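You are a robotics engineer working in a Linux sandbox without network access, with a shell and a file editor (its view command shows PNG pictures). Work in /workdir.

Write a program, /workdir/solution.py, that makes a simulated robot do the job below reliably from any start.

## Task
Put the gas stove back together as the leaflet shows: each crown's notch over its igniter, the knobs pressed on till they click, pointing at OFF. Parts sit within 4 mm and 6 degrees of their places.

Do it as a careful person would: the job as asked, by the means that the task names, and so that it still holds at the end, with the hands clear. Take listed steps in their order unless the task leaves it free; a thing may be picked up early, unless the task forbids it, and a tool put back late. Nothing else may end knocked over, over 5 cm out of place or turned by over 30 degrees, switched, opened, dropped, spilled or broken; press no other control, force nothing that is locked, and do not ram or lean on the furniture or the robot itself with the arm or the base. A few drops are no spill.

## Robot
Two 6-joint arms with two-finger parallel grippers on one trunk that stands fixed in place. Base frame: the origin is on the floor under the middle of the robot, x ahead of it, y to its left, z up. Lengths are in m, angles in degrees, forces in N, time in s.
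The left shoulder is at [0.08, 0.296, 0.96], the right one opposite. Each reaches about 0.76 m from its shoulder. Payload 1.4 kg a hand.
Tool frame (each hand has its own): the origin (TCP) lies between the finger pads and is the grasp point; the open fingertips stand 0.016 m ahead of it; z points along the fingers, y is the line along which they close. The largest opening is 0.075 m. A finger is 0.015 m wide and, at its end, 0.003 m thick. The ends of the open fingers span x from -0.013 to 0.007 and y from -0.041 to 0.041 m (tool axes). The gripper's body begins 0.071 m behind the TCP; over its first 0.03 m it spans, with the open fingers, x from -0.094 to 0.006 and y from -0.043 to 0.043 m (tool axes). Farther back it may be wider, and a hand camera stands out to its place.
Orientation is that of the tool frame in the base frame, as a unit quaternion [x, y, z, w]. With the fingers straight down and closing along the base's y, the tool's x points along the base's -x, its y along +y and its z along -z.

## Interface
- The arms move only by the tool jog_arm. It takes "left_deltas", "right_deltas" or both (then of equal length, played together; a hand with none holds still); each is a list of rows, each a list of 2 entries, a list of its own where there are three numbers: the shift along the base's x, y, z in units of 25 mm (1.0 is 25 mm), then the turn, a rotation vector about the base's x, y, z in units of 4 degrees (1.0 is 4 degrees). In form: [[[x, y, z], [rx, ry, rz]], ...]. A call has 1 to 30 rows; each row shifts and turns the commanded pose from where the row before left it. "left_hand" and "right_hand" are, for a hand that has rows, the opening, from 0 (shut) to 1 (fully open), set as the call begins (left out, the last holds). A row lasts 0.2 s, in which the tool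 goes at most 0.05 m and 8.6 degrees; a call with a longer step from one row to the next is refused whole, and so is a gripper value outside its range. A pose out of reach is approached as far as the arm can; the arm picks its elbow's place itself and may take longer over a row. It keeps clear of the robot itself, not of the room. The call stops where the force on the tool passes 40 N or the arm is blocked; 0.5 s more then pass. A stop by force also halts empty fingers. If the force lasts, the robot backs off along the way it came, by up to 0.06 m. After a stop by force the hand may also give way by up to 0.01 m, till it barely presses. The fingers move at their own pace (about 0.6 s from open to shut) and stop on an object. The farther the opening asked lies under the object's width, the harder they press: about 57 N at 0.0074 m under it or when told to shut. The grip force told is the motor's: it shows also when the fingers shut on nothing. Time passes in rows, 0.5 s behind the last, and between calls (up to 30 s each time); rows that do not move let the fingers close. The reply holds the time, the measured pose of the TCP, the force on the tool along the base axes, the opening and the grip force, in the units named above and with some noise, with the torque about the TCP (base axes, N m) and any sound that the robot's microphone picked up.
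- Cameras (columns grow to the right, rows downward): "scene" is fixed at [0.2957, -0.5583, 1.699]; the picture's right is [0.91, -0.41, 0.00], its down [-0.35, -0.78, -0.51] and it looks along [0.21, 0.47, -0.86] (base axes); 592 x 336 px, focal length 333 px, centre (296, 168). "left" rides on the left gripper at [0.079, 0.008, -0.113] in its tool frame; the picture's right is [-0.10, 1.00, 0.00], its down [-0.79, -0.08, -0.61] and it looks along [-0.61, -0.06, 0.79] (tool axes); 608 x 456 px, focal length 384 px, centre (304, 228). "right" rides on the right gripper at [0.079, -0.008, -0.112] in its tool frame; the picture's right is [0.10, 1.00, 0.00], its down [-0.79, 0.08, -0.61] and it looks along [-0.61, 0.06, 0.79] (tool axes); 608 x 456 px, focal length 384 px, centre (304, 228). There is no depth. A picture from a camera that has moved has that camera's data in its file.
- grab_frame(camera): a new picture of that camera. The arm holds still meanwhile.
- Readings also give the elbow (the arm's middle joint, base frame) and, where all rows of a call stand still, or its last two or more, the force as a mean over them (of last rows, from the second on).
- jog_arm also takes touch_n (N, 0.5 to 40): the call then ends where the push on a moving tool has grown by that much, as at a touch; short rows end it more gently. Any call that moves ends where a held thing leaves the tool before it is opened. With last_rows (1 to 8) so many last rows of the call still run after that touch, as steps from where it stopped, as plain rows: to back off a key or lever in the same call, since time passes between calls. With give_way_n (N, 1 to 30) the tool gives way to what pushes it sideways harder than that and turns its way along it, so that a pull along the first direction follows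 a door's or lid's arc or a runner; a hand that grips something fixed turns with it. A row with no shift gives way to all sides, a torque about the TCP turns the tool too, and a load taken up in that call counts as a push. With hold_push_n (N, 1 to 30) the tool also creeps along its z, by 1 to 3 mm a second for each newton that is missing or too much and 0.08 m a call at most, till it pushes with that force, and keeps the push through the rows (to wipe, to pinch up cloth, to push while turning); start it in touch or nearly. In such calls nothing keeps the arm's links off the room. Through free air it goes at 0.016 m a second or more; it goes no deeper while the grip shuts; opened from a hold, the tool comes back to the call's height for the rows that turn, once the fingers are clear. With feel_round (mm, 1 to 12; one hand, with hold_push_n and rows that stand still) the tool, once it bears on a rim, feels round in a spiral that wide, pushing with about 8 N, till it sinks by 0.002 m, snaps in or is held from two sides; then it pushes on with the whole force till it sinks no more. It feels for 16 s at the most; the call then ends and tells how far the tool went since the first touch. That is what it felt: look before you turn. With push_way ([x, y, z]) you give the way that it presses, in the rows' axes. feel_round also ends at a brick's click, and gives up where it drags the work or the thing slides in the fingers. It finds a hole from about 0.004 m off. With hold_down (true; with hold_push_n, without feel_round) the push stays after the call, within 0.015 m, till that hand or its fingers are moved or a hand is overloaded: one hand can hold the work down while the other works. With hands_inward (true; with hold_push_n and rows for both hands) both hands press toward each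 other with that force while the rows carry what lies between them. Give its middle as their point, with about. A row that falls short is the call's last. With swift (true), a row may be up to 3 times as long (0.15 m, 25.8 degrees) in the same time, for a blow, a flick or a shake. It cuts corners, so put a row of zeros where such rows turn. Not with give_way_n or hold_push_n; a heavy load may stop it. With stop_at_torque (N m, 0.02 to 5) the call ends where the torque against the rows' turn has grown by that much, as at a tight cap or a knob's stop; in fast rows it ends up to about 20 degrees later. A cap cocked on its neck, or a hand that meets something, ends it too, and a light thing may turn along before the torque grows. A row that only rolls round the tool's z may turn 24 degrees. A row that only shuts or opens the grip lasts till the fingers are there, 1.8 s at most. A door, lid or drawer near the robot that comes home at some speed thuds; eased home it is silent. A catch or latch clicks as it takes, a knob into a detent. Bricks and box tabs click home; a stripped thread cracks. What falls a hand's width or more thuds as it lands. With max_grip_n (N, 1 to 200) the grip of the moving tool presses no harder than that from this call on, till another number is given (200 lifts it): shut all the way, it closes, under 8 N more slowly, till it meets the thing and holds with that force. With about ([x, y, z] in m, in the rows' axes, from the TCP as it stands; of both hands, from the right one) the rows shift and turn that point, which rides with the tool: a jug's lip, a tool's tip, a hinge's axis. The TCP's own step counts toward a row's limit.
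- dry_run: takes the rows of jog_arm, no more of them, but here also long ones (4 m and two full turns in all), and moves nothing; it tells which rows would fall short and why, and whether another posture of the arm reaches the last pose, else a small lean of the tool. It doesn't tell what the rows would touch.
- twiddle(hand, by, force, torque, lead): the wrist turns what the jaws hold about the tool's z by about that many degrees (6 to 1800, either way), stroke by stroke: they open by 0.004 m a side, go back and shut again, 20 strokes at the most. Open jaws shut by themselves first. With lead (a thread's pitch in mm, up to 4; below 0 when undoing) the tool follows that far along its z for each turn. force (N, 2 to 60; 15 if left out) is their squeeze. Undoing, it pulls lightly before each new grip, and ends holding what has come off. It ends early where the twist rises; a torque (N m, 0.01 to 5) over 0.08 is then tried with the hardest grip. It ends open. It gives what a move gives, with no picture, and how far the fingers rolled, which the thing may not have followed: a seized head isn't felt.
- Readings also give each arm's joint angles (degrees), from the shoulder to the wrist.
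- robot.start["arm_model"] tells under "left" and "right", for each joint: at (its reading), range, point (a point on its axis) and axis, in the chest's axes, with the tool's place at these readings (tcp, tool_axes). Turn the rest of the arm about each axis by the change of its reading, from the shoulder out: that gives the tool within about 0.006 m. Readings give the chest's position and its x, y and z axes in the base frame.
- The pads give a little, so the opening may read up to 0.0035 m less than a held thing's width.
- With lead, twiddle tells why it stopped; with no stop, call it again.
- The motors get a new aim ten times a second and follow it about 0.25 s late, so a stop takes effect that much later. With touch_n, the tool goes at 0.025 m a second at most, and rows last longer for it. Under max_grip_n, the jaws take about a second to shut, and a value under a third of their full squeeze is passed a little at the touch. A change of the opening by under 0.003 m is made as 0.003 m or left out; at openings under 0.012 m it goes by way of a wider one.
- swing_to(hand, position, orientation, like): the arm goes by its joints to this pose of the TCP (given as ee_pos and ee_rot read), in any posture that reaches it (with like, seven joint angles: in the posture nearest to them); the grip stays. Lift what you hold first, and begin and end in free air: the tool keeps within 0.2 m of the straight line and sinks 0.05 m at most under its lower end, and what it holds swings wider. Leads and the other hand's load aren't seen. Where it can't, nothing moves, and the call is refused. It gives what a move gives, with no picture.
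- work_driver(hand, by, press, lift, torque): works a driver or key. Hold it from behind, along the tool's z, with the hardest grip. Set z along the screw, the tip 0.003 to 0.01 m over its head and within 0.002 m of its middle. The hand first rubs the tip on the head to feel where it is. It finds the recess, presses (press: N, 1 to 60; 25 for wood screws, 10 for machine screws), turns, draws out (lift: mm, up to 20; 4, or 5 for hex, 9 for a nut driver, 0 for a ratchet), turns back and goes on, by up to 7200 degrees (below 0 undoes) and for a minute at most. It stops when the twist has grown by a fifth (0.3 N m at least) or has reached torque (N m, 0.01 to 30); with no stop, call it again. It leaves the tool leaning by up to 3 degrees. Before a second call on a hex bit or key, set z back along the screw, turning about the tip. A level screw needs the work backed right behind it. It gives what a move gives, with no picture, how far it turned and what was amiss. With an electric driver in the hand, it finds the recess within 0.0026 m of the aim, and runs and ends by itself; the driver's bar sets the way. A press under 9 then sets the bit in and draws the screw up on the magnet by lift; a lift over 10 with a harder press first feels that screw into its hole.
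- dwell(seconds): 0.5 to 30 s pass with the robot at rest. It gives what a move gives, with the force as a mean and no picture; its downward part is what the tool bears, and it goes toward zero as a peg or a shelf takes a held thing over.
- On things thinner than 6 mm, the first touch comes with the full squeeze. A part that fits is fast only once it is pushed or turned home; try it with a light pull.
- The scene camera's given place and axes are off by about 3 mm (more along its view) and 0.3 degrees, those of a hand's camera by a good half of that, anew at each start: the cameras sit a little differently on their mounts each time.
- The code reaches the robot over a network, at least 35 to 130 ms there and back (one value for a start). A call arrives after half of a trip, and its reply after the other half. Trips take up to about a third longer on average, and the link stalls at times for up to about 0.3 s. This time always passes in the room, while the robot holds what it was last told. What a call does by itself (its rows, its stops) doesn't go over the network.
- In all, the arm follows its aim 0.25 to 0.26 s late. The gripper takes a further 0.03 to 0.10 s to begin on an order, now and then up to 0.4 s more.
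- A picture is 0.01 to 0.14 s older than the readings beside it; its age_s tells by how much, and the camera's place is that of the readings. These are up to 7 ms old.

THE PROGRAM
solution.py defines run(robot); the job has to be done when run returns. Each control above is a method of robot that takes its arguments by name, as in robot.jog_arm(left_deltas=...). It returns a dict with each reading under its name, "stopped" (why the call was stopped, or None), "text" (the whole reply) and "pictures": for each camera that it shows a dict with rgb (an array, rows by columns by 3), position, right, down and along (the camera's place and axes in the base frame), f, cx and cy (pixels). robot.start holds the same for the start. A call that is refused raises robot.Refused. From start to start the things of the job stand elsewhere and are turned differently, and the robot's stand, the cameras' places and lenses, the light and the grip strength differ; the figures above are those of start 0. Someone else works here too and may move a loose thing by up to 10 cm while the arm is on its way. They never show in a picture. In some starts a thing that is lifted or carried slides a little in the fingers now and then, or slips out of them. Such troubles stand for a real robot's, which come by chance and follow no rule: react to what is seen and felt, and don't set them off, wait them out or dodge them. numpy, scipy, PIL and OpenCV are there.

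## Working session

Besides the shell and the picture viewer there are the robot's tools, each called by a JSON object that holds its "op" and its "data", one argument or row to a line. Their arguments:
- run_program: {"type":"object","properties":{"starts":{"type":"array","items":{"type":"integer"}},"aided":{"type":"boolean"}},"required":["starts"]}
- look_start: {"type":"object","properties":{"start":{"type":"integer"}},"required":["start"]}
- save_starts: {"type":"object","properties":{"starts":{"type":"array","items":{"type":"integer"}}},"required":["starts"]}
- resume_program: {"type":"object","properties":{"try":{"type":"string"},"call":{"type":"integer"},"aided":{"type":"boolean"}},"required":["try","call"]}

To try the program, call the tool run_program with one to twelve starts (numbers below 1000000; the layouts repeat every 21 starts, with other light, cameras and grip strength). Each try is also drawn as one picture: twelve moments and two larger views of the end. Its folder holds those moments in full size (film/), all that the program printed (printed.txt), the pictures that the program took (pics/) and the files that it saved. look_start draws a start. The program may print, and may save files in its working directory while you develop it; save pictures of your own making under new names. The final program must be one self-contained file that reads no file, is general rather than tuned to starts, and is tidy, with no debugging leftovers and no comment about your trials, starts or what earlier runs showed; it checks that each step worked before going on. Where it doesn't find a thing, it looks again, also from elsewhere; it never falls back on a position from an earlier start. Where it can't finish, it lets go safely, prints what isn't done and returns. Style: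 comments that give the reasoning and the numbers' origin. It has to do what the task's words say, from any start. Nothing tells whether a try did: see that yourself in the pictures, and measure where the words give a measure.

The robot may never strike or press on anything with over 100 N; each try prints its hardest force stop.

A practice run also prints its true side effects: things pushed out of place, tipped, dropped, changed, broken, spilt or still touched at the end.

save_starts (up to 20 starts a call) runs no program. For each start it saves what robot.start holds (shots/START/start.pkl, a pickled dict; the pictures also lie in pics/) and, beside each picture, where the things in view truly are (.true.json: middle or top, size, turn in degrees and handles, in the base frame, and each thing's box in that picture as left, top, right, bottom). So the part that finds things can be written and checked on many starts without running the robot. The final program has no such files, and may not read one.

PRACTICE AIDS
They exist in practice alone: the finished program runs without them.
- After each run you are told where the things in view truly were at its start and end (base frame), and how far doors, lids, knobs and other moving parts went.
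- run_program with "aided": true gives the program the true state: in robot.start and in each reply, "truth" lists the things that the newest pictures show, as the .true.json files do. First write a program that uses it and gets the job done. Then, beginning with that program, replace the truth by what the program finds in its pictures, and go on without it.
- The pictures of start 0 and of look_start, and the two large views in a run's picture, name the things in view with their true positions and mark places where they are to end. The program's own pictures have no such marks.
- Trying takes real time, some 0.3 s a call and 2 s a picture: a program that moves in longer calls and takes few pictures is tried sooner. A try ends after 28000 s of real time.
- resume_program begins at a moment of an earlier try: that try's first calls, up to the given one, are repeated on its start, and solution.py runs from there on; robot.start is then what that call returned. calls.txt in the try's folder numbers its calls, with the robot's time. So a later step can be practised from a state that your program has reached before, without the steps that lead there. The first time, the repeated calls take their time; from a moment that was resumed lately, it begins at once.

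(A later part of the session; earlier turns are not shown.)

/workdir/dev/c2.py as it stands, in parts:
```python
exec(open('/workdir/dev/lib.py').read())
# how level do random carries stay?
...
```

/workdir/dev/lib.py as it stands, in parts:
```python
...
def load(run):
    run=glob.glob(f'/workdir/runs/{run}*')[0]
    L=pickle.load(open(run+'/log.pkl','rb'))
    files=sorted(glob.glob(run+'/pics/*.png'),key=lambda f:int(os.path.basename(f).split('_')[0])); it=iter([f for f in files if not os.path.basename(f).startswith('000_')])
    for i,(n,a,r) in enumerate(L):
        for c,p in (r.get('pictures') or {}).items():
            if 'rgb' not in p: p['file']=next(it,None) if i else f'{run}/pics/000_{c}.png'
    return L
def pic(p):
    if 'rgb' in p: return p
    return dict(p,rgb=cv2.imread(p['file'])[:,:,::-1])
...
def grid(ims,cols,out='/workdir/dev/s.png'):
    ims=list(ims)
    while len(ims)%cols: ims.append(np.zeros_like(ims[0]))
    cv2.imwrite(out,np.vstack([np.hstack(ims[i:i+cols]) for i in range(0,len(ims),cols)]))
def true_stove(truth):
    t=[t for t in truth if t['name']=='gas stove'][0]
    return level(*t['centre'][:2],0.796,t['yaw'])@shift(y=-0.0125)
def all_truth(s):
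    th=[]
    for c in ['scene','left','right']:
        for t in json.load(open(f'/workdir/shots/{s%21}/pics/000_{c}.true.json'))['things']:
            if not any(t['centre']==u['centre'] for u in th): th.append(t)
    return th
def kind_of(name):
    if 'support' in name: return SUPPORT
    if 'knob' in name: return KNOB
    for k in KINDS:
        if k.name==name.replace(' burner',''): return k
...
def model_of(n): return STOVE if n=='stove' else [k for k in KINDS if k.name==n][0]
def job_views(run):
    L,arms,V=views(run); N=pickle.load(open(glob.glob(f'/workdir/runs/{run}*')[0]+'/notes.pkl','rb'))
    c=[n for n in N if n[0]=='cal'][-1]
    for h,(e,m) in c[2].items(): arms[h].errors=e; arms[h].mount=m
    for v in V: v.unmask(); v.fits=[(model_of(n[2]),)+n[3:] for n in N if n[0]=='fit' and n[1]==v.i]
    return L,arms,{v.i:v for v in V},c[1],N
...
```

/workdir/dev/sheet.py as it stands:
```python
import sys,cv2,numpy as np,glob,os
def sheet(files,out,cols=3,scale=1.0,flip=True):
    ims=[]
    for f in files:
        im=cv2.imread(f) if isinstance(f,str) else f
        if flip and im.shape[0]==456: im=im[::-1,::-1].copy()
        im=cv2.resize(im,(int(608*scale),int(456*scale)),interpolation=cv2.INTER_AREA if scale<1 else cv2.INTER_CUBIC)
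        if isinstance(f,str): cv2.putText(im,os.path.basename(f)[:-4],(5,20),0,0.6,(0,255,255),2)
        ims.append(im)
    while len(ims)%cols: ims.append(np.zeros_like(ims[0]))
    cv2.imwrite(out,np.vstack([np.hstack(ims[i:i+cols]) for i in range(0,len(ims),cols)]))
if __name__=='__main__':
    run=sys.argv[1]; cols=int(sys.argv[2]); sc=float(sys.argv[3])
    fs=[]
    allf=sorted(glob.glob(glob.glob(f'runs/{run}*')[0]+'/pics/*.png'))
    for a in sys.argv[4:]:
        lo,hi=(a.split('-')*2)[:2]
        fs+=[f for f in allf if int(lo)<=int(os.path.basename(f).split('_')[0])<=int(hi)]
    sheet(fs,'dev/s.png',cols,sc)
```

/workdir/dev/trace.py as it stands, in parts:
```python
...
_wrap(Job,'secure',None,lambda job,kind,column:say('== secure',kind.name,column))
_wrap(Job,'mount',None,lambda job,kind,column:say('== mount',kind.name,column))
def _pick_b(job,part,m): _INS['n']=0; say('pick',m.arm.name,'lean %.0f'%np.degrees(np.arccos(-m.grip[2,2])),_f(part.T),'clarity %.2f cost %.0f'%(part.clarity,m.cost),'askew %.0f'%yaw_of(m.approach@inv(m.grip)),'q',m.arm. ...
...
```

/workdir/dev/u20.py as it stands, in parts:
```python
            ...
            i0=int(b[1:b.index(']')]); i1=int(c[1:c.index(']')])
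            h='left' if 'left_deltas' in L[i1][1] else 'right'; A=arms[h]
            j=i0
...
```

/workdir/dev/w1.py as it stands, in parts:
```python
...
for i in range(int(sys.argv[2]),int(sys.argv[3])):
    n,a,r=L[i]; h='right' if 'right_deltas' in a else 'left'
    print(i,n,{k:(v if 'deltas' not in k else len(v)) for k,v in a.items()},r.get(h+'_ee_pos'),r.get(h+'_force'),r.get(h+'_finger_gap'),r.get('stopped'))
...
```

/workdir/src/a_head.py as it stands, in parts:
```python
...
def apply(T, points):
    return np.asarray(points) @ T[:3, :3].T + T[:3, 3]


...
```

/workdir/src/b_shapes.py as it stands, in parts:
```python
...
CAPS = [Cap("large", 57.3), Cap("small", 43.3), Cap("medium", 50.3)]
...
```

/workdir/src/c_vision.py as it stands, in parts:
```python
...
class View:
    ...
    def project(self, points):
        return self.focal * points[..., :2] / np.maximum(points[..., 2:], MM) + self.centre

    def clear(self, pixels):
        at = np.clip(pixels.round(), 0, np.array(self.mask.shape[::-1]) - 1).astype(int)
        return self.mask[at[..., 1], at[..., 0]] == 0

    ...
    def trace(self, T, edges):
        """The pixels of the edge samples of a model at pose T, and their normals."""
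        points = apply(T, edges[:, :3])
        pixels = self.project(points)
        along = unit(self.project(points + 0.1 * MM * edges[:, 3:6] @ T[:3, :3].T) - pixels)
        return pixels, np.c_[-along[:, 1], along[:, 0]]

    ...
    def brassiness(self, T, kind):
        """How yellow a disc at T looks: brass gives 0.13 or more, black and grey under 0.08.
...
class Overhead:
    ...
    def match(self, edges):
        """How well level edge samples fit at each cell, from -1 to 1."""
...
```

{"op": "run_program", "data": {
  "starts": [2,5,9,11],
  "aided": true
}}

```text
start 2: the program ran to its end; ended at 2313 s after 1177 calls; force stops 0; side effects: none; picture: runs/025_start2/film.png
truly, at the start (base frame, m): gas stove middle [0.596, -0.022, 0.776], turned -89.0 degrees; large burner crown middle [0.394, 0.072, 0.751], turned 72.0 degrees; large burner cap middle [0.401, -0.026, 0.746], turned -59.0 degrees; square pan support middle [0.63, 0.325, 0.762], turned -161.0 degrees; small burner crown middle [0.479, -0.345, 0.751], turned 75.0 degrees; small burner cap middle [0.499, -0.444, 0.746], turned -16.0 degrees; square pan support middle [0.466, 0.286, 0.762], turned -82.0 degrees; medium burner crown middle [0.566, -0.304, 0.751], turned -17.0 degrees; medium burner cap middle [0.404, -0.111, 0.746], turned -83.0 degrees; square pan support middle [0.647, -0.421, 0.762], turned 4.0 degrees; control knob middle [0.373, 0.148, 0.751], turned 1.0 degrees; control knob middle [0.343, -0.25, 0.751], turned -37.0 degrees; control knob middle [0.371, 0.4, 0.751], turned 177.0 degrees
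truly, at the end (base frame, m): gas stove middle [0.596, -0.022, 0.776], turned -89.0 degrees; large burner crown middle [0.615, 0.114, 0.805], turned -89.0 degrees; large burner cap middle [0.615, 0.115, 0.823], turned -102.0 degrees; square pan support middle [0.618, -0.022, 0.814], turned -179.0 degrees; small burner crown middle [0.618, -0.022, 0.805], turned -88.0 degrees; small burner cap middle [0.617, -0.022, 0.816], turned 25.0 degrees; square pan support middle [0.615, 0.113, 0.814], turned -89.0 degrees; medium burner crown middle [0.62, -0.156, 0.805], turned -89.0 degrees; medium burner cap middle [0.619, -0.157, 0.823], turned -100.0 degrees; square pan support middle [0.62, -0.157, 0.814], turned 1.0 degrees; control knob middle [0.51, -0.158, 0.812], turned -89.0 degrees; control knob middle [0.506, 0.112, 0.812], turned -90.0 degrees; control knob middle [0.405, 0.358, 0.752], turned -75.0 degrees
The large crown was dropped.
The medium crown was dropped.
The medium crown was dropped.
The small crown was dropped.
The large cap was dropped.
The medium cap was dropped.
The small cap was dropped.
The pan support was dropped.
The pan support was dropped.
The pan support was dropped.
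The knob was dropped.
GAVE UP no knob was found
The stove is put together.

start 5: the program ran to its end; ended at 1891 s after 1020 calls; force stops 0; side effects: none; picture: runs/025_start5/film.png
truly, at the start (base frame, m): gas stove middle [0.603, -0.031, 0.776], turned -91.0 degrees; large burner crown middle [0.416, 0.107, 0.751], turned 74.0 degrees; large burner cap middle [0.392, -0.023, 0.746], turned -92.0 degrees; square pan support middle [0.698, 0.308, 0.762], turned 124.0 degrees; small burner crown middle [0.453, -0.472, 0.751], turned 79.0 degrees; small burner cap middle [0.384, -0.332, 0.746], turned 8.0 degrees; square pan support middle [0.47, 0.26, 0.762], turned -89.0 degrees; medium burner crown middle [0.491, -0.308, 0.751], turned 24.0 degrees; medium burner cap middle [0.368, -0.119, 0.746], turned -47.0 degrees; square pan support middle [0.616, -0.369, 0.762], turned -161.0 degrees; control knob middle [0.372, 0.252, 0.751], turned 157.0 degrees; control knob middle [0.379, -0.259, 0.751], turned -30.0 degrees; control knob middle [0.414, 0.475, 0.751], turned 125.0 degrees
truly, at the end (base frame, m): gas stove middle [0.603, -0.031, 0.776], turned -91.0 degrees; large burner crown middle [0.627, 0.105, 0.805], turned -91.0 degrees; large burner cap middle [0.627, 0.106, 0.816], turned -42.0 degrees; square pan support middle [0.624, -0.033, 0.814], turned -1.0 degrees; small burner crown middle [0.624, -0.032, 0.805], turned -91.0 degrees; small burner cap middle [0.624, -0.031, 0.816], turned 78.0 degrees; square pan support middle [0.627, 0.104, 0.814], turned -91.0 degrees; medium burner crown middle [0.622, -0.166, 0.805], turned -91.0 degrees; medium burner cap middle [0.622, -0.167, 0.816], turned -68.0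 degrees; square pan support middle [0.623, -0.167, 0.814], turned 179.0 degrees; control knob middle [0.514, -0.029, 0.812], turned -91.0 degrees; control knob middle [0.517, 0.106, 0.812], turned -91.0 degrees; control knob middle [0.512, -0.164, 0.812], turned -91.0 degrees
The large crown was dropped.
The medium crown was dropped.
The small crown was dropped.
The pan support was dropped.
The pan support slipped out.
The knob was dropped.
The knob was dropped.
The stove is put together.

start 9: the program ran to its end; ended at 2334 s after 1076 calls; force stops 0; side effects: none; picture: runs/025_start9/film.png
truly, at the start (base frame, m): gas stove middle [0.612, -0.006, 0.776], turned -96.0 degrees; large burner crown middle [0.393, -0.012, 0.751], turned 124.0 degrees; large burner cap middle [0.393, -0.117, 0.746], turned 86.0 degrees; square pan support middle [0.697, 0.309, 0.762], turned 13.0 degrees; small burner crown middle [0.505, -0.374, 0.751], turned -141.0 degrees; small burner cap middle [0.411, -0.387, 0.746], turned -100.0 degrees; square pan support middle [0.469, 0.29, 0.762], turned -90.0 degrees; medium burner crown middle [0.478, -0.268, 0.751], turned 1.0 degrees; medium burner cap middle [0.399, -0.272, 0.746], turned 6.0 degrees; square pan support middle [0.633, -0.39, 0.762], turned 135.0 degrees; control knob middle [0.392, 0.106, 0.751], turned 132.0 degrees; control knob middle [0.383, -0.201, 0.751], turned -130.0 degrees; control knob middle [0.501, 0.427, 0.751], turned -52.0 degrees
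truly, at the end (base frame, m): gas stove middle [0.612, -0.006, 0.776], turned -96.0 degrees; large burner crown middle [0.648, 0.127, 0.805], turned -96.0 degrees; large burner cap middle [0.648, 0.129, 0.823], turned -77.0 degrees; square pan support middle [0.625, 0.467, 0.796], turned -17.0 degrees; small burner crown middle [0.726, -0.054, 0.761], turned -102.0 degrees; small burner cap middle [0.411, -0.387, 0.746], turned -100.0 degrees; square pan support middle [0.647, 0.125, 0.814], turned -96.0 degrees; medium burner crown middle [0.618, -0.143, 0.805], turned -96.0 degrees; medium burner cap middle [0.618, -0.142, 0.816], turned 12.0 degrees; square pan support middle [0.618, -0.143, 0.814], turned 173.0 degrees; control knob middle [0.524, 0.004, 0.812], turned -97.0 degrees; control knob middle [0.509, -0.13, 0.812], turned -96.0 degrees; control knob middle [0.539, 0.138, 0.812], turned -96.0 degrees
The large crown was dropped.
The medium crown was dropped.
The small crown was dropped.
The small crown was dropped.
GAVE UP no small crown was found
The large cap was dropped.
The pan support was dropped.
The pan support was dropped.
The pan support was dropped.
GAVE UP no pan support was found
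The knob was dropped.
The stove is put together.

start 11: the program ran to its end; ended at 1965 s after 1049 calls; force stops 0; side effects: none; picture: runs/025_start11/film.png
truly, at the start (base frame, m): gas stove middle [0.613, -0.013, 0.776], turned -91.0 degrees; large burner crown middle [0.38, 0.069, 0.751], turned 38.0 degrees; large burner cap middle [0.384, -0.082, 0.746], turned -151.0 degrees; square pan support middle [0.698, 0.396, 0.762], turned -59.0 degrees; small burner crown middle [0.491, -0.399, 0.751], turned 127.0 degrees; small burner cap middle [0.341, -0.252, 0.746], turned -81.0 degrees; square pan support middle [0.491, 0.412, 0.762], turned -101.0 degrees; medium burner crown middle [0.438, -0.289, 0.751], turned 37.0 degrees; medium burner cap middle [0.371, -0.437, 0.746], turned -108.0 degrees; square pan support middle [0.644, -0.353, 0.762], turned 51.0 degrees; control knob middle [0.395, 0.282, 0.751], turned 92.0 degrees; control knob middle [0.434, -0.165, 0.751], turned -20.0 degrees; control knob middle [0.421, 0.167, 0.751], turned -174.0 degrees
truly, at the end (base frame, m): gas stove middle [0.613, -0.013, 0.776], turned -91.0 degrees; large burner crown middle [0.637, 0.123, 0.805], turned -91.0 degrees; large burner cap middle [0.637, 0.124, 0.816], turned -138.0 degrees; square pan support middle [0.634, -0.013, 0.814], turned -91.0 degrees; small burner crown middle [0.635, -0.014, 0.805], turned -91.0 degrees; small burner cap middle [0.633, -0.014, 0.816], turned -114.0 degrees; square pan support middle [0.636, 0.121, 0.814], turned -91.0 degrees; medium burner crown middle [0.632, -0.148, 0.805], turned -92.0 degrees; medium burner cap middle [0.633, -0.147, 0.816], turned -65.0 degrees; square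 pan support middle [0.633, -0.148, 0.814], turned 89.0 degrees; control knob middle [0.525, -0.012, 0.812], turned -90.0 degrees; control knob middle [0.523, -0.147, 0.812], turned -91.0 degrees; control knob middle [0.527, 0.123, 0.812], turned -91.0 degrees
The medium crown was dropped.
The small crown was dropped.
The small crown was dropped.
The large cap was dropped.
The medium cap was dropped.
The small cap was dropped.
The pan support was dropped.
The pan support was dropped.
The knob was dropped.
The knob was dropped.
The stove is put together.
```

```bash
cd /workdir; cat > dev/c3.py <<'E'
import pickle,sys,re,glob
for run in sorted(glob.glob(f'/workdir/runs/{sys.argv[1]}*')):
    L=pickle.load(open(run+'/log.pkl','rb')); print('##',run[14:])
    for l in open(run+'/trace.txt'):
        m=re.match(r'\[(\d+)\]\s+DROP (.*) (rise|travel) (\d+) (\d+) \((\S+) (\S+) (\S+) \| (\S+) (\S+)',l)
        if not m: continue
        i=int(m[1]); name=m[2]; key='support' if 'support' in name else 'knob' if name=='knob' else name.replace(' ',' burner '); p=[float(m[k])/1000 for k in(6,7,8)]
        c=[t for n,a,r in L[i+3:i+14] for t in r.get('truth') or [] if key in t['name']]
        d=lambda t:((t['centre'][0]-p[0])**2+(t['centre'][1]-p[1])**2)**.5
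        t=min(c,key=d) if c else None
        print(i,name,m[3],m[4],m[5],'from',[round(x*1000) for x in p],'tilt',m[9],m[10],'->',t and (t['centre'],'moved %.0f'%(d(t)*1000),'tilt',t['tilt']))
E
python3 dev/c3.py 025; python3 dev/c3.py 024
```

```text
## 025_start11
140 medium crown travel 8 75 from [432, -284, 857] tilt 0.3 0.9 -> ([0.436, -0.288, 0.751], 'moved 6', 'tilt', 0)
217 small crown travel 10 73 from [489, -398, 872] tilt 0.4 1.9 -> ([0.479, -0.403, 0.753], 'moved 11', 'tilt', 40)
246 small crown travel 16 35 from [470, -342, 776] tilt -19.4 -25.0 -> ([0.463, -0.352, 0.753], 'moved 13', 'tilt', 40)
359 large cap travel 16 41 from [444, -50, 845] tilt -0.5 0.2 -> ([0.457, -0.074, 0.746], 'moved 27', 'tilt', 0)
433 medium cap rise 4 6 from [370, -433, 767] tilt -0.6 0.5 -> ([0.365, -0.439, 0.746], 'moved 8', 'tilt', 0)
509 small cap rise 4 6 from [335, -249, 768] tilt -0.4 0.5 -> ([0.332, -0.254, 0.746], 'moved 6', 'tilt', 0)
581 pan support travel 7 34 from [486, 414, 839] tilt 1.0 0.5 -> ([0.491, 0.419, 0.762], 'moved 7', 'tilt', 0)
670 pan support rise 4 6 from [644, -349, 767] tilt -0.3 0.4 -> ([0.643, -0.351, 0.762], 'moved 3', 'tilt', 0)
803 knob rise 2 6 from [411, 170, 749] tilt -1.1 0.3 -> ([0.419, 0.168, 0.751], 'moved 8', 'tilt', 0)
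890 knob travel 10 35 from [442, -157, 819] tilt 1.0 -0.3 -> ([0.444, -0.162, 0.751], 'moved 5', 'tilt', 0)
## 025_start2
62 large crown travel 16 55 from [384, 82, 786] tilt 0.1 0.7 -> ([0.383, 0.078, 0.751], 'moved 5', 'tilt', 0)
166 medium crown travel 7 39 from [575, -292, 841] tilt -0.9 0.1 -> ([0.572, -0.296, 0.753], 'moved 5', 'tilt', 34)
193 medium crown travel 19 46 from [588, -254, 839] tilt -20.0 14.8 -> ([0.576, -0.27, 0.753], 'moved 20', 'tilt', 34)
307 small crown travel 15 46 from [461, -339, 786] tilt -0.9 0.2 -> ([0.451, -0.348, 0.751], 'moved 13', 'tilt', 0)
415 large cap travel 12 27 from [474, 3, 839] tilt -0.8 -0.6 -> ([0.418, -0.007, 0.747], 'moved 57', 'tilt', 180)
508 medium cap travel 9 24 from [462, -96, 825] tilt -0.3 -0.2 -> ([0.438, -0.104, 0.747], 'moved 25', 'tilt', 180)
573 small cap rise 3 6 from [511, -436, 759] tilt -0.2 0.5 -> ([0.499, -0.444, 0.746], 'moved 15', 'tilt', 0)
658 pan support travel 7 27 from [466, 293, 840] tilt 0.7 0.7 -> ([0.466, 0.286, 0.762], 'moved 7', 'tilt', 0)
739 pan support travel 9 31 from [663, -405, 860] tilt -0.8 0.2 -> ([0.643, -0.423, 0.762], 'moved 27', 'tilt', 0)
815 pan support rise 3 5 from [627, 334, 745] tilt 0.7 -0.3 -> ([0.63, 0.324, 0.762], 'moved 11', 'tilt', 0)
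901 knob travel 15 42 from [421, 366, 803] tilt -0.9 0.1 -> ([0.405, 0.358, 0.752], 'moved 18', 'tilt', 126)
## 025_start5
66 large crown travel 23 49 from [400, 116, 786] tilt -1.2 0.6 -> ([0.394, 0.128, 0.751], 'moved 14', 'tilt', 0)
138 medium crown rise 3 6 from [481, -318, 761] tilt 0.1 0.5 -> ([0.485, -0.297, 0.753], 'moved 22', 'tilt', 34)
213 small crown travel 7 43 from [440, -483, 784] tilt -0.6 0.4 -> ([0.449, -0.472, 0.751], 'moved 14', 'tilt', 0)
502 pan support travel 3 27 from [478, 245, 804] tilt 0.6 0.6 -> ([0.465, 0.258, 0.762], 'moved 18', 'tilt', 0)
740 knob travel 21 40 from [504, -146, 833] tilt -1.2 0.7 -> ([0.506, -0.132, 0.809], 'moved 14', 'tilt', 0)
918 knob travel 32 61 from [387, 154, 787] tilt -2.4 -0.4 -> ([0.381, 0.167, 0.751], 'moved 15', 'tilt', 0)
## 025_start9
64 large crown travel 42 73 from [548, 63, 826] tilt 0.7 2.7 -> ([0.542, 0.076, 0.809], 'moved 14', 'tilt', 0)
140 medium crown travel 12 50 from [481, -274, 839] tilt -0.5 1.0 -> ([0.485, -0.267, 0.751], 'moved 8', 'tilt', 0)
209 small crown travel 16 37 from [580, -304, 853] tilt 0.7 -0.6 -> ([0.58, -0.293, 0.751], 'moved 11', 'tilt', 0)
236 small crown travel 17 30 from [641, -159, 847] tilt 0.6 -0.1 -> ([0.686, -0.165, 0.809], 'moved 45', 'tilt', 180)
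422 large cap travel 12 41 from [423, -111, 844] tilt -0.2 -0.3 -> ([0.43, -0.059, 0.747], 'moved 52', 'tilt', 180)
546 pan support rise 4 6 from [482, 280, 763] tilt 0.3 0.8 -> ([0.466, 0.289, 0.762], 'moved 19', 'tilt', 0)
616 pan support rise 4 6 from [629, -401, 765] tilt -0.3 0.3 -> ([0.633, -0.391, 0.762], 'moved 11', 'tilt', 0)
720 pan support travel 25 53 from [685, 195, 1002] tilt 0.5 0.6 -> ([0.647, 0.125, 0.814], 'moved 80', 'tilt', 0)
901 knob travel 11 41 from [520, 414, 926] tilt 0.4 0.5 -> ([0.5, 0.426, 0.751], 'moved 23', 'tilt', 0)
## 024_start10
61 large crown rise 2 6 from [464, 107, 747] tilt -0.1 0.7 -> ([0.465, 0.105, 0.751], 'moved 2', 'tilt', 0)
91 large crown travel 5 25 from [466, 105, 834] tilt 0.2 0.8 -> ([0.467, 0.104, 0.751], 'moved 1', 'tilt', 0)
202 medium crown travel 31 56 from [566, -302, 823] tilt -25.7 14.2 -> ([0.611, -0.372, 0.751], 'moved 84', 'tilt', 180)
525 small cap travel 17 41 from [638, -395, 826] tilt -1.0 -0.2 -> None
770 pan support travel 17 32 from [598, 185, 861] tilt 2.4 0.6 -> ([0.596, 0.211, 0.762], 'moved 26', 'tilt', 0)
862 pan support rise 2 5 from [672, -457, 745] tilt -0.8 0.6 -> ([0.669, -0.458, 0.762], 'moved 3', 'tilt', 0)
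1123 knob travel 25 47 from [481, 105, 832] tilt -3.9 12.7 -> ([0.465, 0.12, 0.758], 'moved 22', 'tilt', 94)
1221 knob travel 27 41 from [480, 94, 827] tilt -0.5 0.1 -> ([0.465, 0.12, 0.758], 'moved 30', 'tilt', 94)
## 024_start3
63 large crown rise 4 6 from [372, 67, 768] tilt 0.2 0.5 -> ([0.377, 0.067, 0.751], 'moved 5', 'tilt', 0)
161 medium crown travel 22 49 from [485, -324, 786] tilt 1.1 -1.1 -> ([0.488, -0.329, 0.751], 'moved 5', 'tilt', 0)
330 medium cap travel 2 26 from [380, -100, 791] tilt 0.3 -0.6 -> ([0.393, -0.094, 0.746], 'moved 14', 'tilt', 0)
627 small cap travel 12 44 from [455, -446, 823] tilt -0.8 -0.1 -> ([0.449, -0.445, 0.746], 'moved 6', 'tilt', 0)
1167 pan support travel 11 40 from [654, -382, 911] tilt -0.1 -0.2 -> ([0.649, -0.399, 0.762], 'moved 18', 'tilt', 0)
1257 pan support travel 18 48 from [500, 325, 923] tilt 0.6 0.3 -> ([0.503, 0.329, 0.762], 'moved 5', 'tilt', 0)
1495 knob rise 3 6 from [514, 249, 761] tilt 0.3 0.1 -> ([0.518, 0.243, 0.751], 'moved 7', 'tilt', 0)
## 024_start7
63 large crown rise 2 6 from [365, 67, 755] tilt 0.1 0.2 -> ([0.362, 0.074, 0.751], 'moved 7', 'tilt', 0)
89 large crown rise 3 6 from [366, 67, 764] tilt 0.0 0.1 -> ([0.35, 0.078, 0.753], 'moved 19', 'tilt', 29)
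195 medium crown travel 7 28 from [446, -318, 842] tilt -0.9 0.0 -> ([0.453, -0.311, 0.751], 'moved 10', 'tilt', 0)
312 large cap travel 16 40 from [437, -44, 844] tilt 2.8 -0.3 -> ([0.427, 0.052, 0.747], 'moved 96', 'tilt', 180)
583 pan support rise 4 6 from [400, 397, 766] tilt 0.9 0.3 -> ([0.387, 0.404, 0.762], 'moved 15', 'tilt', 0)
## 024_start9
114 medium crown travel 34 50 from [584, -199, 837] tilt -12.4 4.3 -> ([0.584, -0.187, 0.803], 'moved 12', 'tilt', 0)
149 small crown rise 2 6 from [501, -382, 749] tilt -0.4 -0.2 -> ([0.503, -0.373, 0.751], 'moved 9', 'tilt', 0)
285 small cap travel 23 40 from [613, -208, 829] tilt -1.8 2.6 -> ([0.623, -0.201, 0.807], 'moved 12', 'tilt', 21)
857 pan support rise 4 6 from [481, 280, 761] tilt 0.2 0.6 -> ([0.463, 0.29, 0.762], 'moved 21', 'tilt', 0)
1450 pan support travel 13 52 from [697, 290, 970] tilt 0.4 0.5 -> ([0.669, 0.309, 0.762], 'moved 34', 'tilt', 0)
1538 knob travel 3 27 from [521, 414, 792] tilt 0.4 0.4 -> ([0.498, 0.423, 0.751], 'moved 24', 'tilt', 0)
1764 knob travel 26 41 from [572, 122, 859] tilt 0.4 -0.4 -> ([0.539, 0.138, 0.812], 'moved 36', 'tilt', 0)
```

```bash
cd /workdir; sed -n '/^\[415\]/,/check large cap/p;/^\[508\]/,/check medium cap/p;/^\[901\]/,/\] fallen/p' runs/025_start2/trace.txt | grep -v "lower\|rise\|stove\|aim" | cut -c1-130; cat > dev/c4.py <<'E'
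exec(open('/workdir/dev/lib.py').read())
# c4.py RUN:kindname:from:to ... zooms on the first fit of that kind in each picture (no overlay)
ims=[]
for a in sys.argv[3:]:
    run,name,lo,hi=a.split(':'); L,arms,V,S,N=job_views(run); k=model_of(name.replace('_',' ')); s=int(run.split('start')[1]); W=S@inv(true_stove(all_truth(s)))
    for i in range(int(lo),int(hi)+1):
        if i not in V: continue
        v=V[i]; tt=[t for t in v.truth or [] if kind_of(t['name']) is k]
        if not tt: continue
        t=max(tt,key=lambda t:t['tilt']); p=apply(inv(v.camera)@W,[t['centre']])[0]; c=v.project(p); size=int(sys.argv[2]); kk=size/(v.focal*3*k.radius/p[2])
        M=np.array([[-kk,0,size/2+kk*c[0]],[0,-kk,size/2+kk*c[1]]])
        im=cv2.warpAffine((255*(v.rgb[:,:,::-1]/255)**.6).astype(np.uint8),M,(size,size),flags=cv2.INTER_CUBIC); cv2.putText(im,'%d t%d'%(i,t['tilt']),(4,16),0,.5,(0,255,255),1); ims.append(im)
    del L,V
grid(ims,int(sys.argv[1]))
E
OMP_NUM_THREADS=1 timeout 300 python3 dev/c4.py 6 250 025_start2:large_cap:416:470 025_start2:medium_cap:509:560 025_start2:knob:902:917 025_start9:small_crown:237:252
```

```text
[415]   DROP large cap travel 12 27 (474.4 3.2 839.4 | -0.8 -0.6 11.2)
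[417] put back False
[423]   fallen fit 0.92 0.43 clar 0.00 (421.1 -0.0 743.1 | 0.4 0.6 -4.3)
[425]   fallen fit 0.89 1.00 clar 0.00 (422.2 1.5 743.0 | 0.7 -0.6 -4.3)
[425] fallen large cap (516.2 18.3 848.7 | -1.9 -1.6 17.8) -> (421.1 -0.0 745.4 | 0.0 0.0 -4.3)
[425]    truth [([418, -7, 747], -132.0, [740, 753])]
[425] pick left lean 35 (421.1 -0.0 745.4 | 0.0 0.0 -4.3) clarity 0.00 cost 6 askew 0 q [-39.  38. 110.  -3.   3.   4.]
[427]   refit True 0.76 (-1.6 -0.7 -2.8 | 0.0 0.4 -0.0)
[435]   refit True 0.79 (0.1 0.7 -0.3 | -0.1 0.2 -0.0)
[443]   refit True 0.82 (0.1 -0.5 0.2 | -0.5 0.7 0.0)
[443] picked (-0.2 -0.2 0.2 | -0.7 0.7 -0.1) gap 0.0565
[443] insert q [-18.  53.  64.  28.  -1.   1.]
[445]   refit True 0.86 (0.8 -0.0 -0.0 | 0.4 -0.1 0.1)
[448]   refit True 0.84 (0.0 -0.6 -0.0 | 0.3 -0.1 -0.2)
[463]   refit True 0.80 (0.1 0.1 -0.2 | 0.0 0.3 0.1)
[465]   refit True 0.94 (0.3 -0.5 -0.2 | 0.2 -0.3 -0.1)
[468]   refit True 0.96 (0.3 -0.4 0.0 | -0.1 -0.2 -0.1)
[485]   refit True 0.85 (-0.8 0.7 -0.8 | -1.1 -1.2 0.0)
[489]   refit True 0.93 (-0.1 0.3 1.7 | 0.5 0.5 -0.0)
[508]   DROP medium cap travel 9 24 (461.7 -95.6 825.0 | -0.3 -0.2 4.9)
[510] put back False
[516]   fallen fit 1.00 0.47 clar 0.00 (443.3 -97.8 742.7 | -1.0 -0.7 0.1)
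[518]   fallen fit 0.91 1.00 clar 0.00 (444.0 -97.3 741.5 | -0.3 -0.4 1.5)
[518] fallen medium cap (505.7 -94.8 837.1 | 0.5 -1.4 2.4) -> (443.3 -97.8 745.4 | 0.0 0.0 0.1)
[518]    truth [([438, -104, 747], -92.0, [740, 753])]
[518] pick right lean 35 (443.3 -97.8 745.4 | 0.0 0.0 0.1) clarity 0.00 cost 6 askew 0 q [ 29.  33. 120.  -7.   5.   7.]
[520]   refit True 0.91 (-0.8 1.9 -5.3 | -0.1 0.1 -0.0)
[527]   refit True 0.81 (-0.7 0.9 -0.3 | 0.0 0.1 -0.0)
[534]   refit True 0.80 (0.1 -0.4 0.1 | -0.5 0.6 -0.1)
[534] picked (0.6 -0.2 1.3 | -0.2 0.4 -0.2) gap 0.0498
[534] insert q [16. 55. 62. 28.  2.  3.]
[536]   refit True 0.86 (-0.1 0.2 -0.4 | 0.3 0.2 0.0)
[540]   refit True 0.95 (0.2 0.0 -0.1 | -0.1 0.1 -0.0)
[551]   refit True 0.76 (0.2 -0.2 -0.2 | 0.6 0.1 -0.2)
[555]   refit True 0.87 (-1.6 -1.0 0.9 | -2.3 -0.5 0.1)
[557]   refit True 0.91 (1.8 -0.5 -0.9 | 0.8 -0.4 -0.0)
[901]   DROP knob travel 15 42 (421.2 365.6 803.3 | -0.9 0.1 -156.9)
[903] put back False
[909]   fallen fit 0.54 1.00 clar 0.19 (401.6 365.9 747.6 | 4.5 -2.3 178.9)
[911]   fallen fit 0.43 1.00 clar 0.17 (398.0 362.3 744.0 | 31.8 4.2 143.2)
[913]   fallen fit 0.45 1.00 clar 0.06 (402.8 362.8 751.8 | 20.3 -10.3 -143.8)
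[915]   fallen fit 0.47 1.00 clar 0.25 (402.8 366.0 745.3 | 22.2 -1.4 -136.1)
[917]   fallen fit 0.48 1.00 clar 0.14 (402.6 367.6 744.5 | 11.4 6.3 -161.0)
[917] fallen knob (435.5 346.7 808.7 | -0.8 0.2 -149.7) -> None
```

View /workdir/dev/s.png

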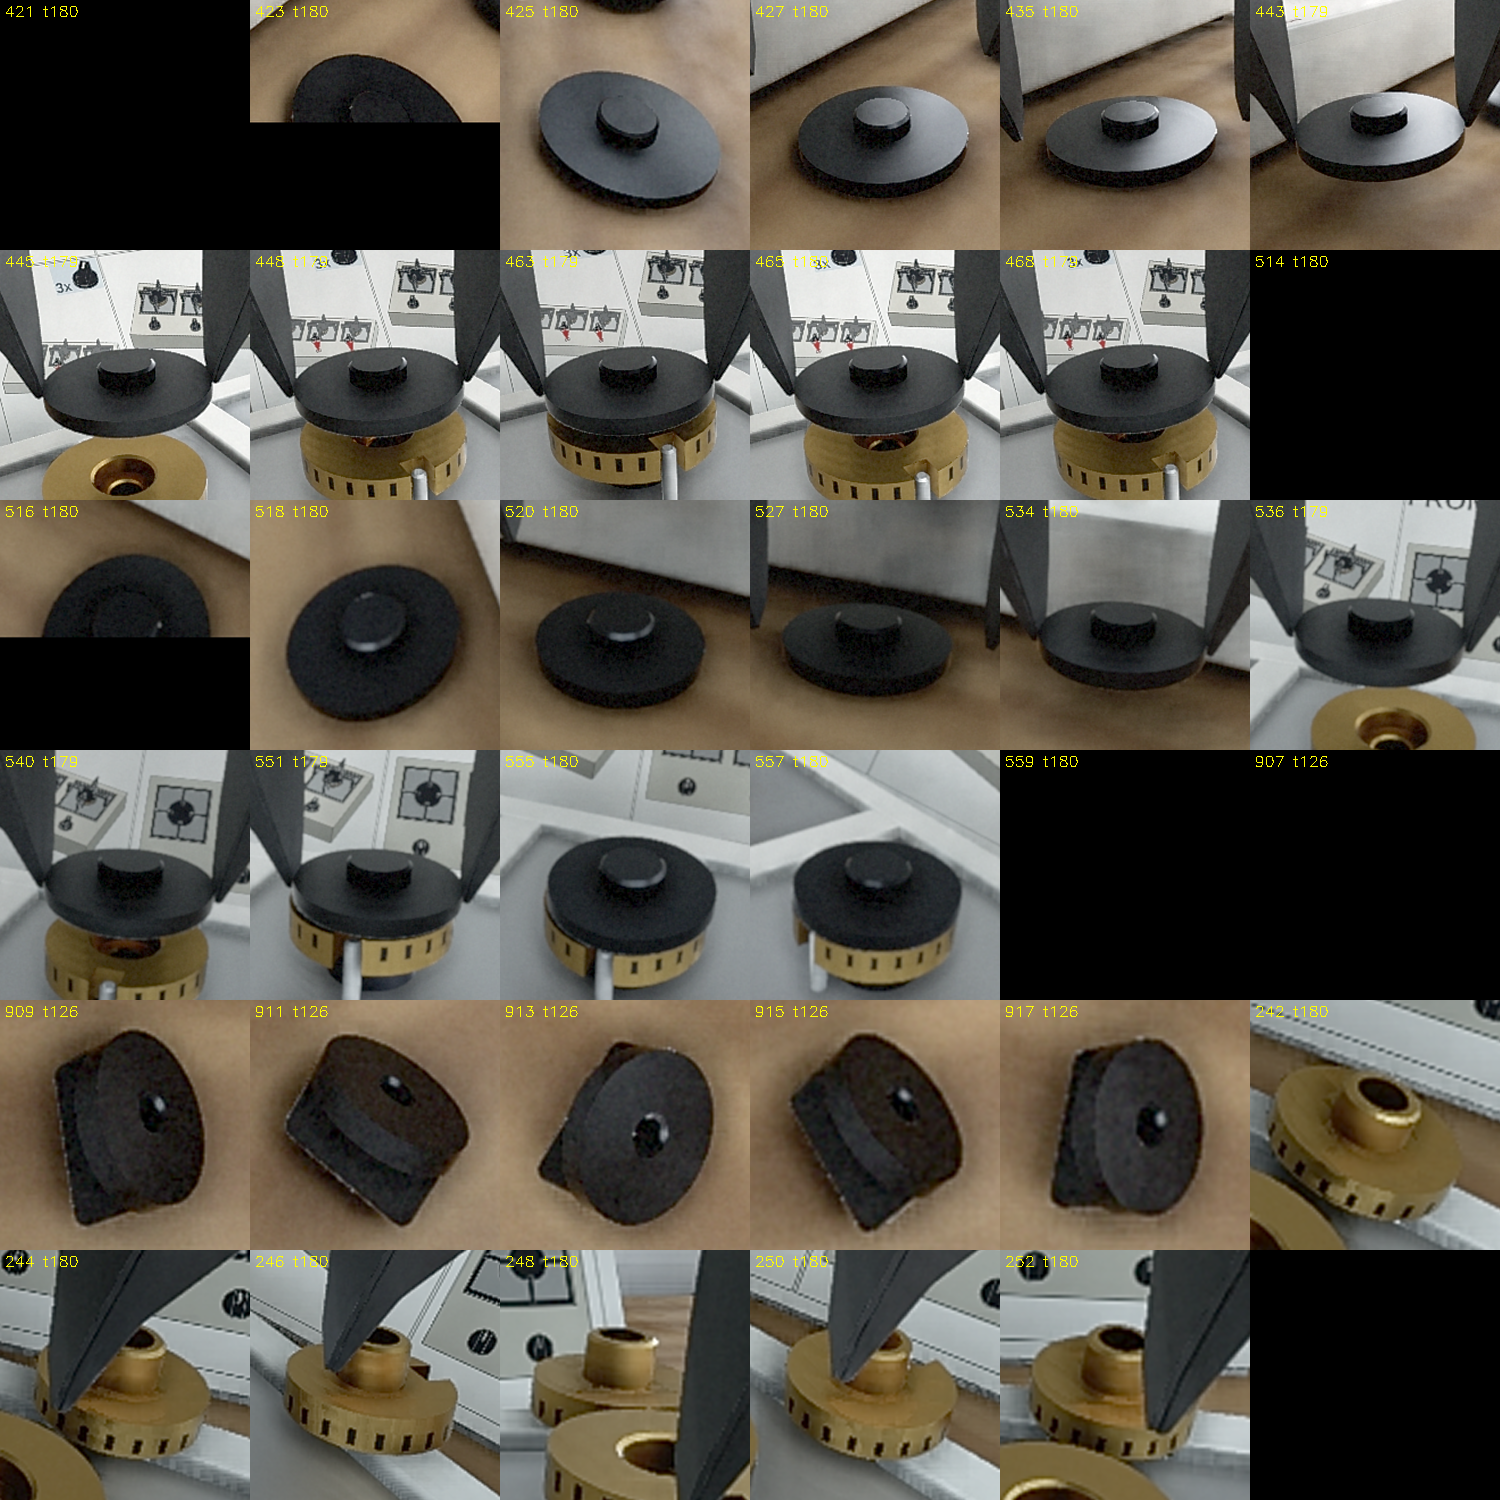

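```bash
cd /workdir; cp -r src dev/src_before_turn; cat > dev/c5.py <<'E'
exec(open('/workdir/dev/lib.py').read())
run=sys.argv[1]
L,arms,V,S,N=job_views(run); out=[]
for i,v in V.items():
    for m,T0,T,sh in v.fits:
        if m in CAPS and sh>0.5 and v.brassiness(T,m)<.11:
            tt=[t['tilt'] for t in v.truth or [] if kind_of(t['name']) is m]
            eye=inv(T)[:3,3]; c=v.project(apply(T,[(0,0,m.height)]))[0].round().astype(int)
            if not v.clear(c[None])[0]: continue
            out.append(dict(run=run,i=i,kind=m.name,T=T,flip=bool(tt and tt[0]>150),rgb=v.rgb.astype(np.uint8),mask=v.mask,f=v.focal,centre=v.centre))
for o in out: o['rgb']=cv2.imencode('.png',o['rgb'])[1]; o['mask']=cv2.imencode('.png',o['mask'])[1]
pickle.dump(out,open(f'/tmp/cap_{run}.pkl','wb')); print(run,len(out),sum(o['flip'] for o in out))
E
for r in 018_start13 018_start15 018_start19 018_start20 019_start15 019_start22 019_start23 019_start25 019_start26 019_start29 021_start8 021_start12 023_start24 025_start2 025_start5 025_start9 025_start11; do OMP_NUM_THREADS=1 timeout 100 python3 dev/c5.py $r 2>&1 | tail -1; done | tr '\n' ';'
cat > dev/c6.py <<'E'
exec(open('/workdir/dev/lib.py').read())
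for run in sys.argv[1:]:
    L=load(run); st=dict(L[0][2]); st['pictures']={c:pic(p) for c,p in st['pictures'].items()}
    tr=open(glob.glob(f'/workdir/runs/{run}*')[0]+'/trace.txt').read().split('\n'); s=''
    for k,l in enumerate(tr):
        if '== mount' in l: kind=l.split()[-2]
        if '] picked' in l:
            i=int(l[1:l.index(']')]); z=0; top=0
            while L[i+1][0]=='jog_arm':
                i+=1; a=L[i][1]; rows=np.array(a.get('left_deltas') or a['right_deltas'])
                c=z+np.cumsum(rows[:,0,2])*25; z=c[-1]; top=max(top,c.max())
            s+='%s%d '%(kind[:2],top+27)
    print(run,s)
E
echo; OMP_NUM_THREADS=1 timeout 200 python3 dev/c6.py 019_start15 019_start22 019_start23 019_start25 019_start26 019_start29 023_start24
```

```text
018_start13 21 0;018_start15 30 0;018_start19 21 0;018_start20 26 0;019_start15 21 0;019_start22 23 0;019_start23 27 0;019_start25 21 0;019_start26 21 0;019_start29 27 0;021_start8 33 0;021_start12 32 0;023_start24 23 0;025_start2 41 24;025_start5 23 0;025_start9 21 10;025_start11 39 0;
019_start15 cr105 cr39 cr104 cr139 ca98 ca95 ca98 su117 su235 su263 kn90 kn92 kn116 kn94 
019_start22 cr116 cr98 cr117 ca94 ca94 ca102 su117 su265 su119 kn95 kn92 kn40 kn98 
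019_start23 cr38 cr105 cr98 cr40 cr101 ca92 ca94 ca105 su112 su114 su265 kn93 kn91 kn98 
019_start25 cr110 cr98 cr101 ca96 ca95 ca96 su115 su219 su314 su263 kn90 kn91 kn84 kn98 
019_start26 cr41 cr99 cr100 cr38 cr104 ca96 ca95 ca99 su113 su204 su263 kn102 kn85 kn92 kn116 
019_start29 cr108 cr109 cr103 ca94 ca98 ca101 su109 su119 su47 su113 su113 kn90 kn44 kn96 kn39 kn88 
023_start24 cr38 cr109 cr39 cr39 cr111 cr102 ca93 ca95 ca102 su234 su159 su197 kn93 kn91 kn85 kn98 
```

```bash
cd /workdir; ls; wc -l src/*.py; ls runs | tail -20
```

```text
dev
pics
runs
shots
solution.py
src
start0
   98 src/a_head.py
  293 src/b_shapes.py
  325 src/c_vision.py
  236 src/d_arm.py
   50 src/e_world.py
  175 src/f_plan.py
  480 src/g_job.py
 1657 total
019_start26
019_start29
020_start15
020_start8
021_start12
021_start8
022_start21
022_start24
022_start27
022_start28
022_start30
023_start24
024_start10
024_start3
024_start7
024_start9
025_start11
025_start2
025_start5
025_start9
```

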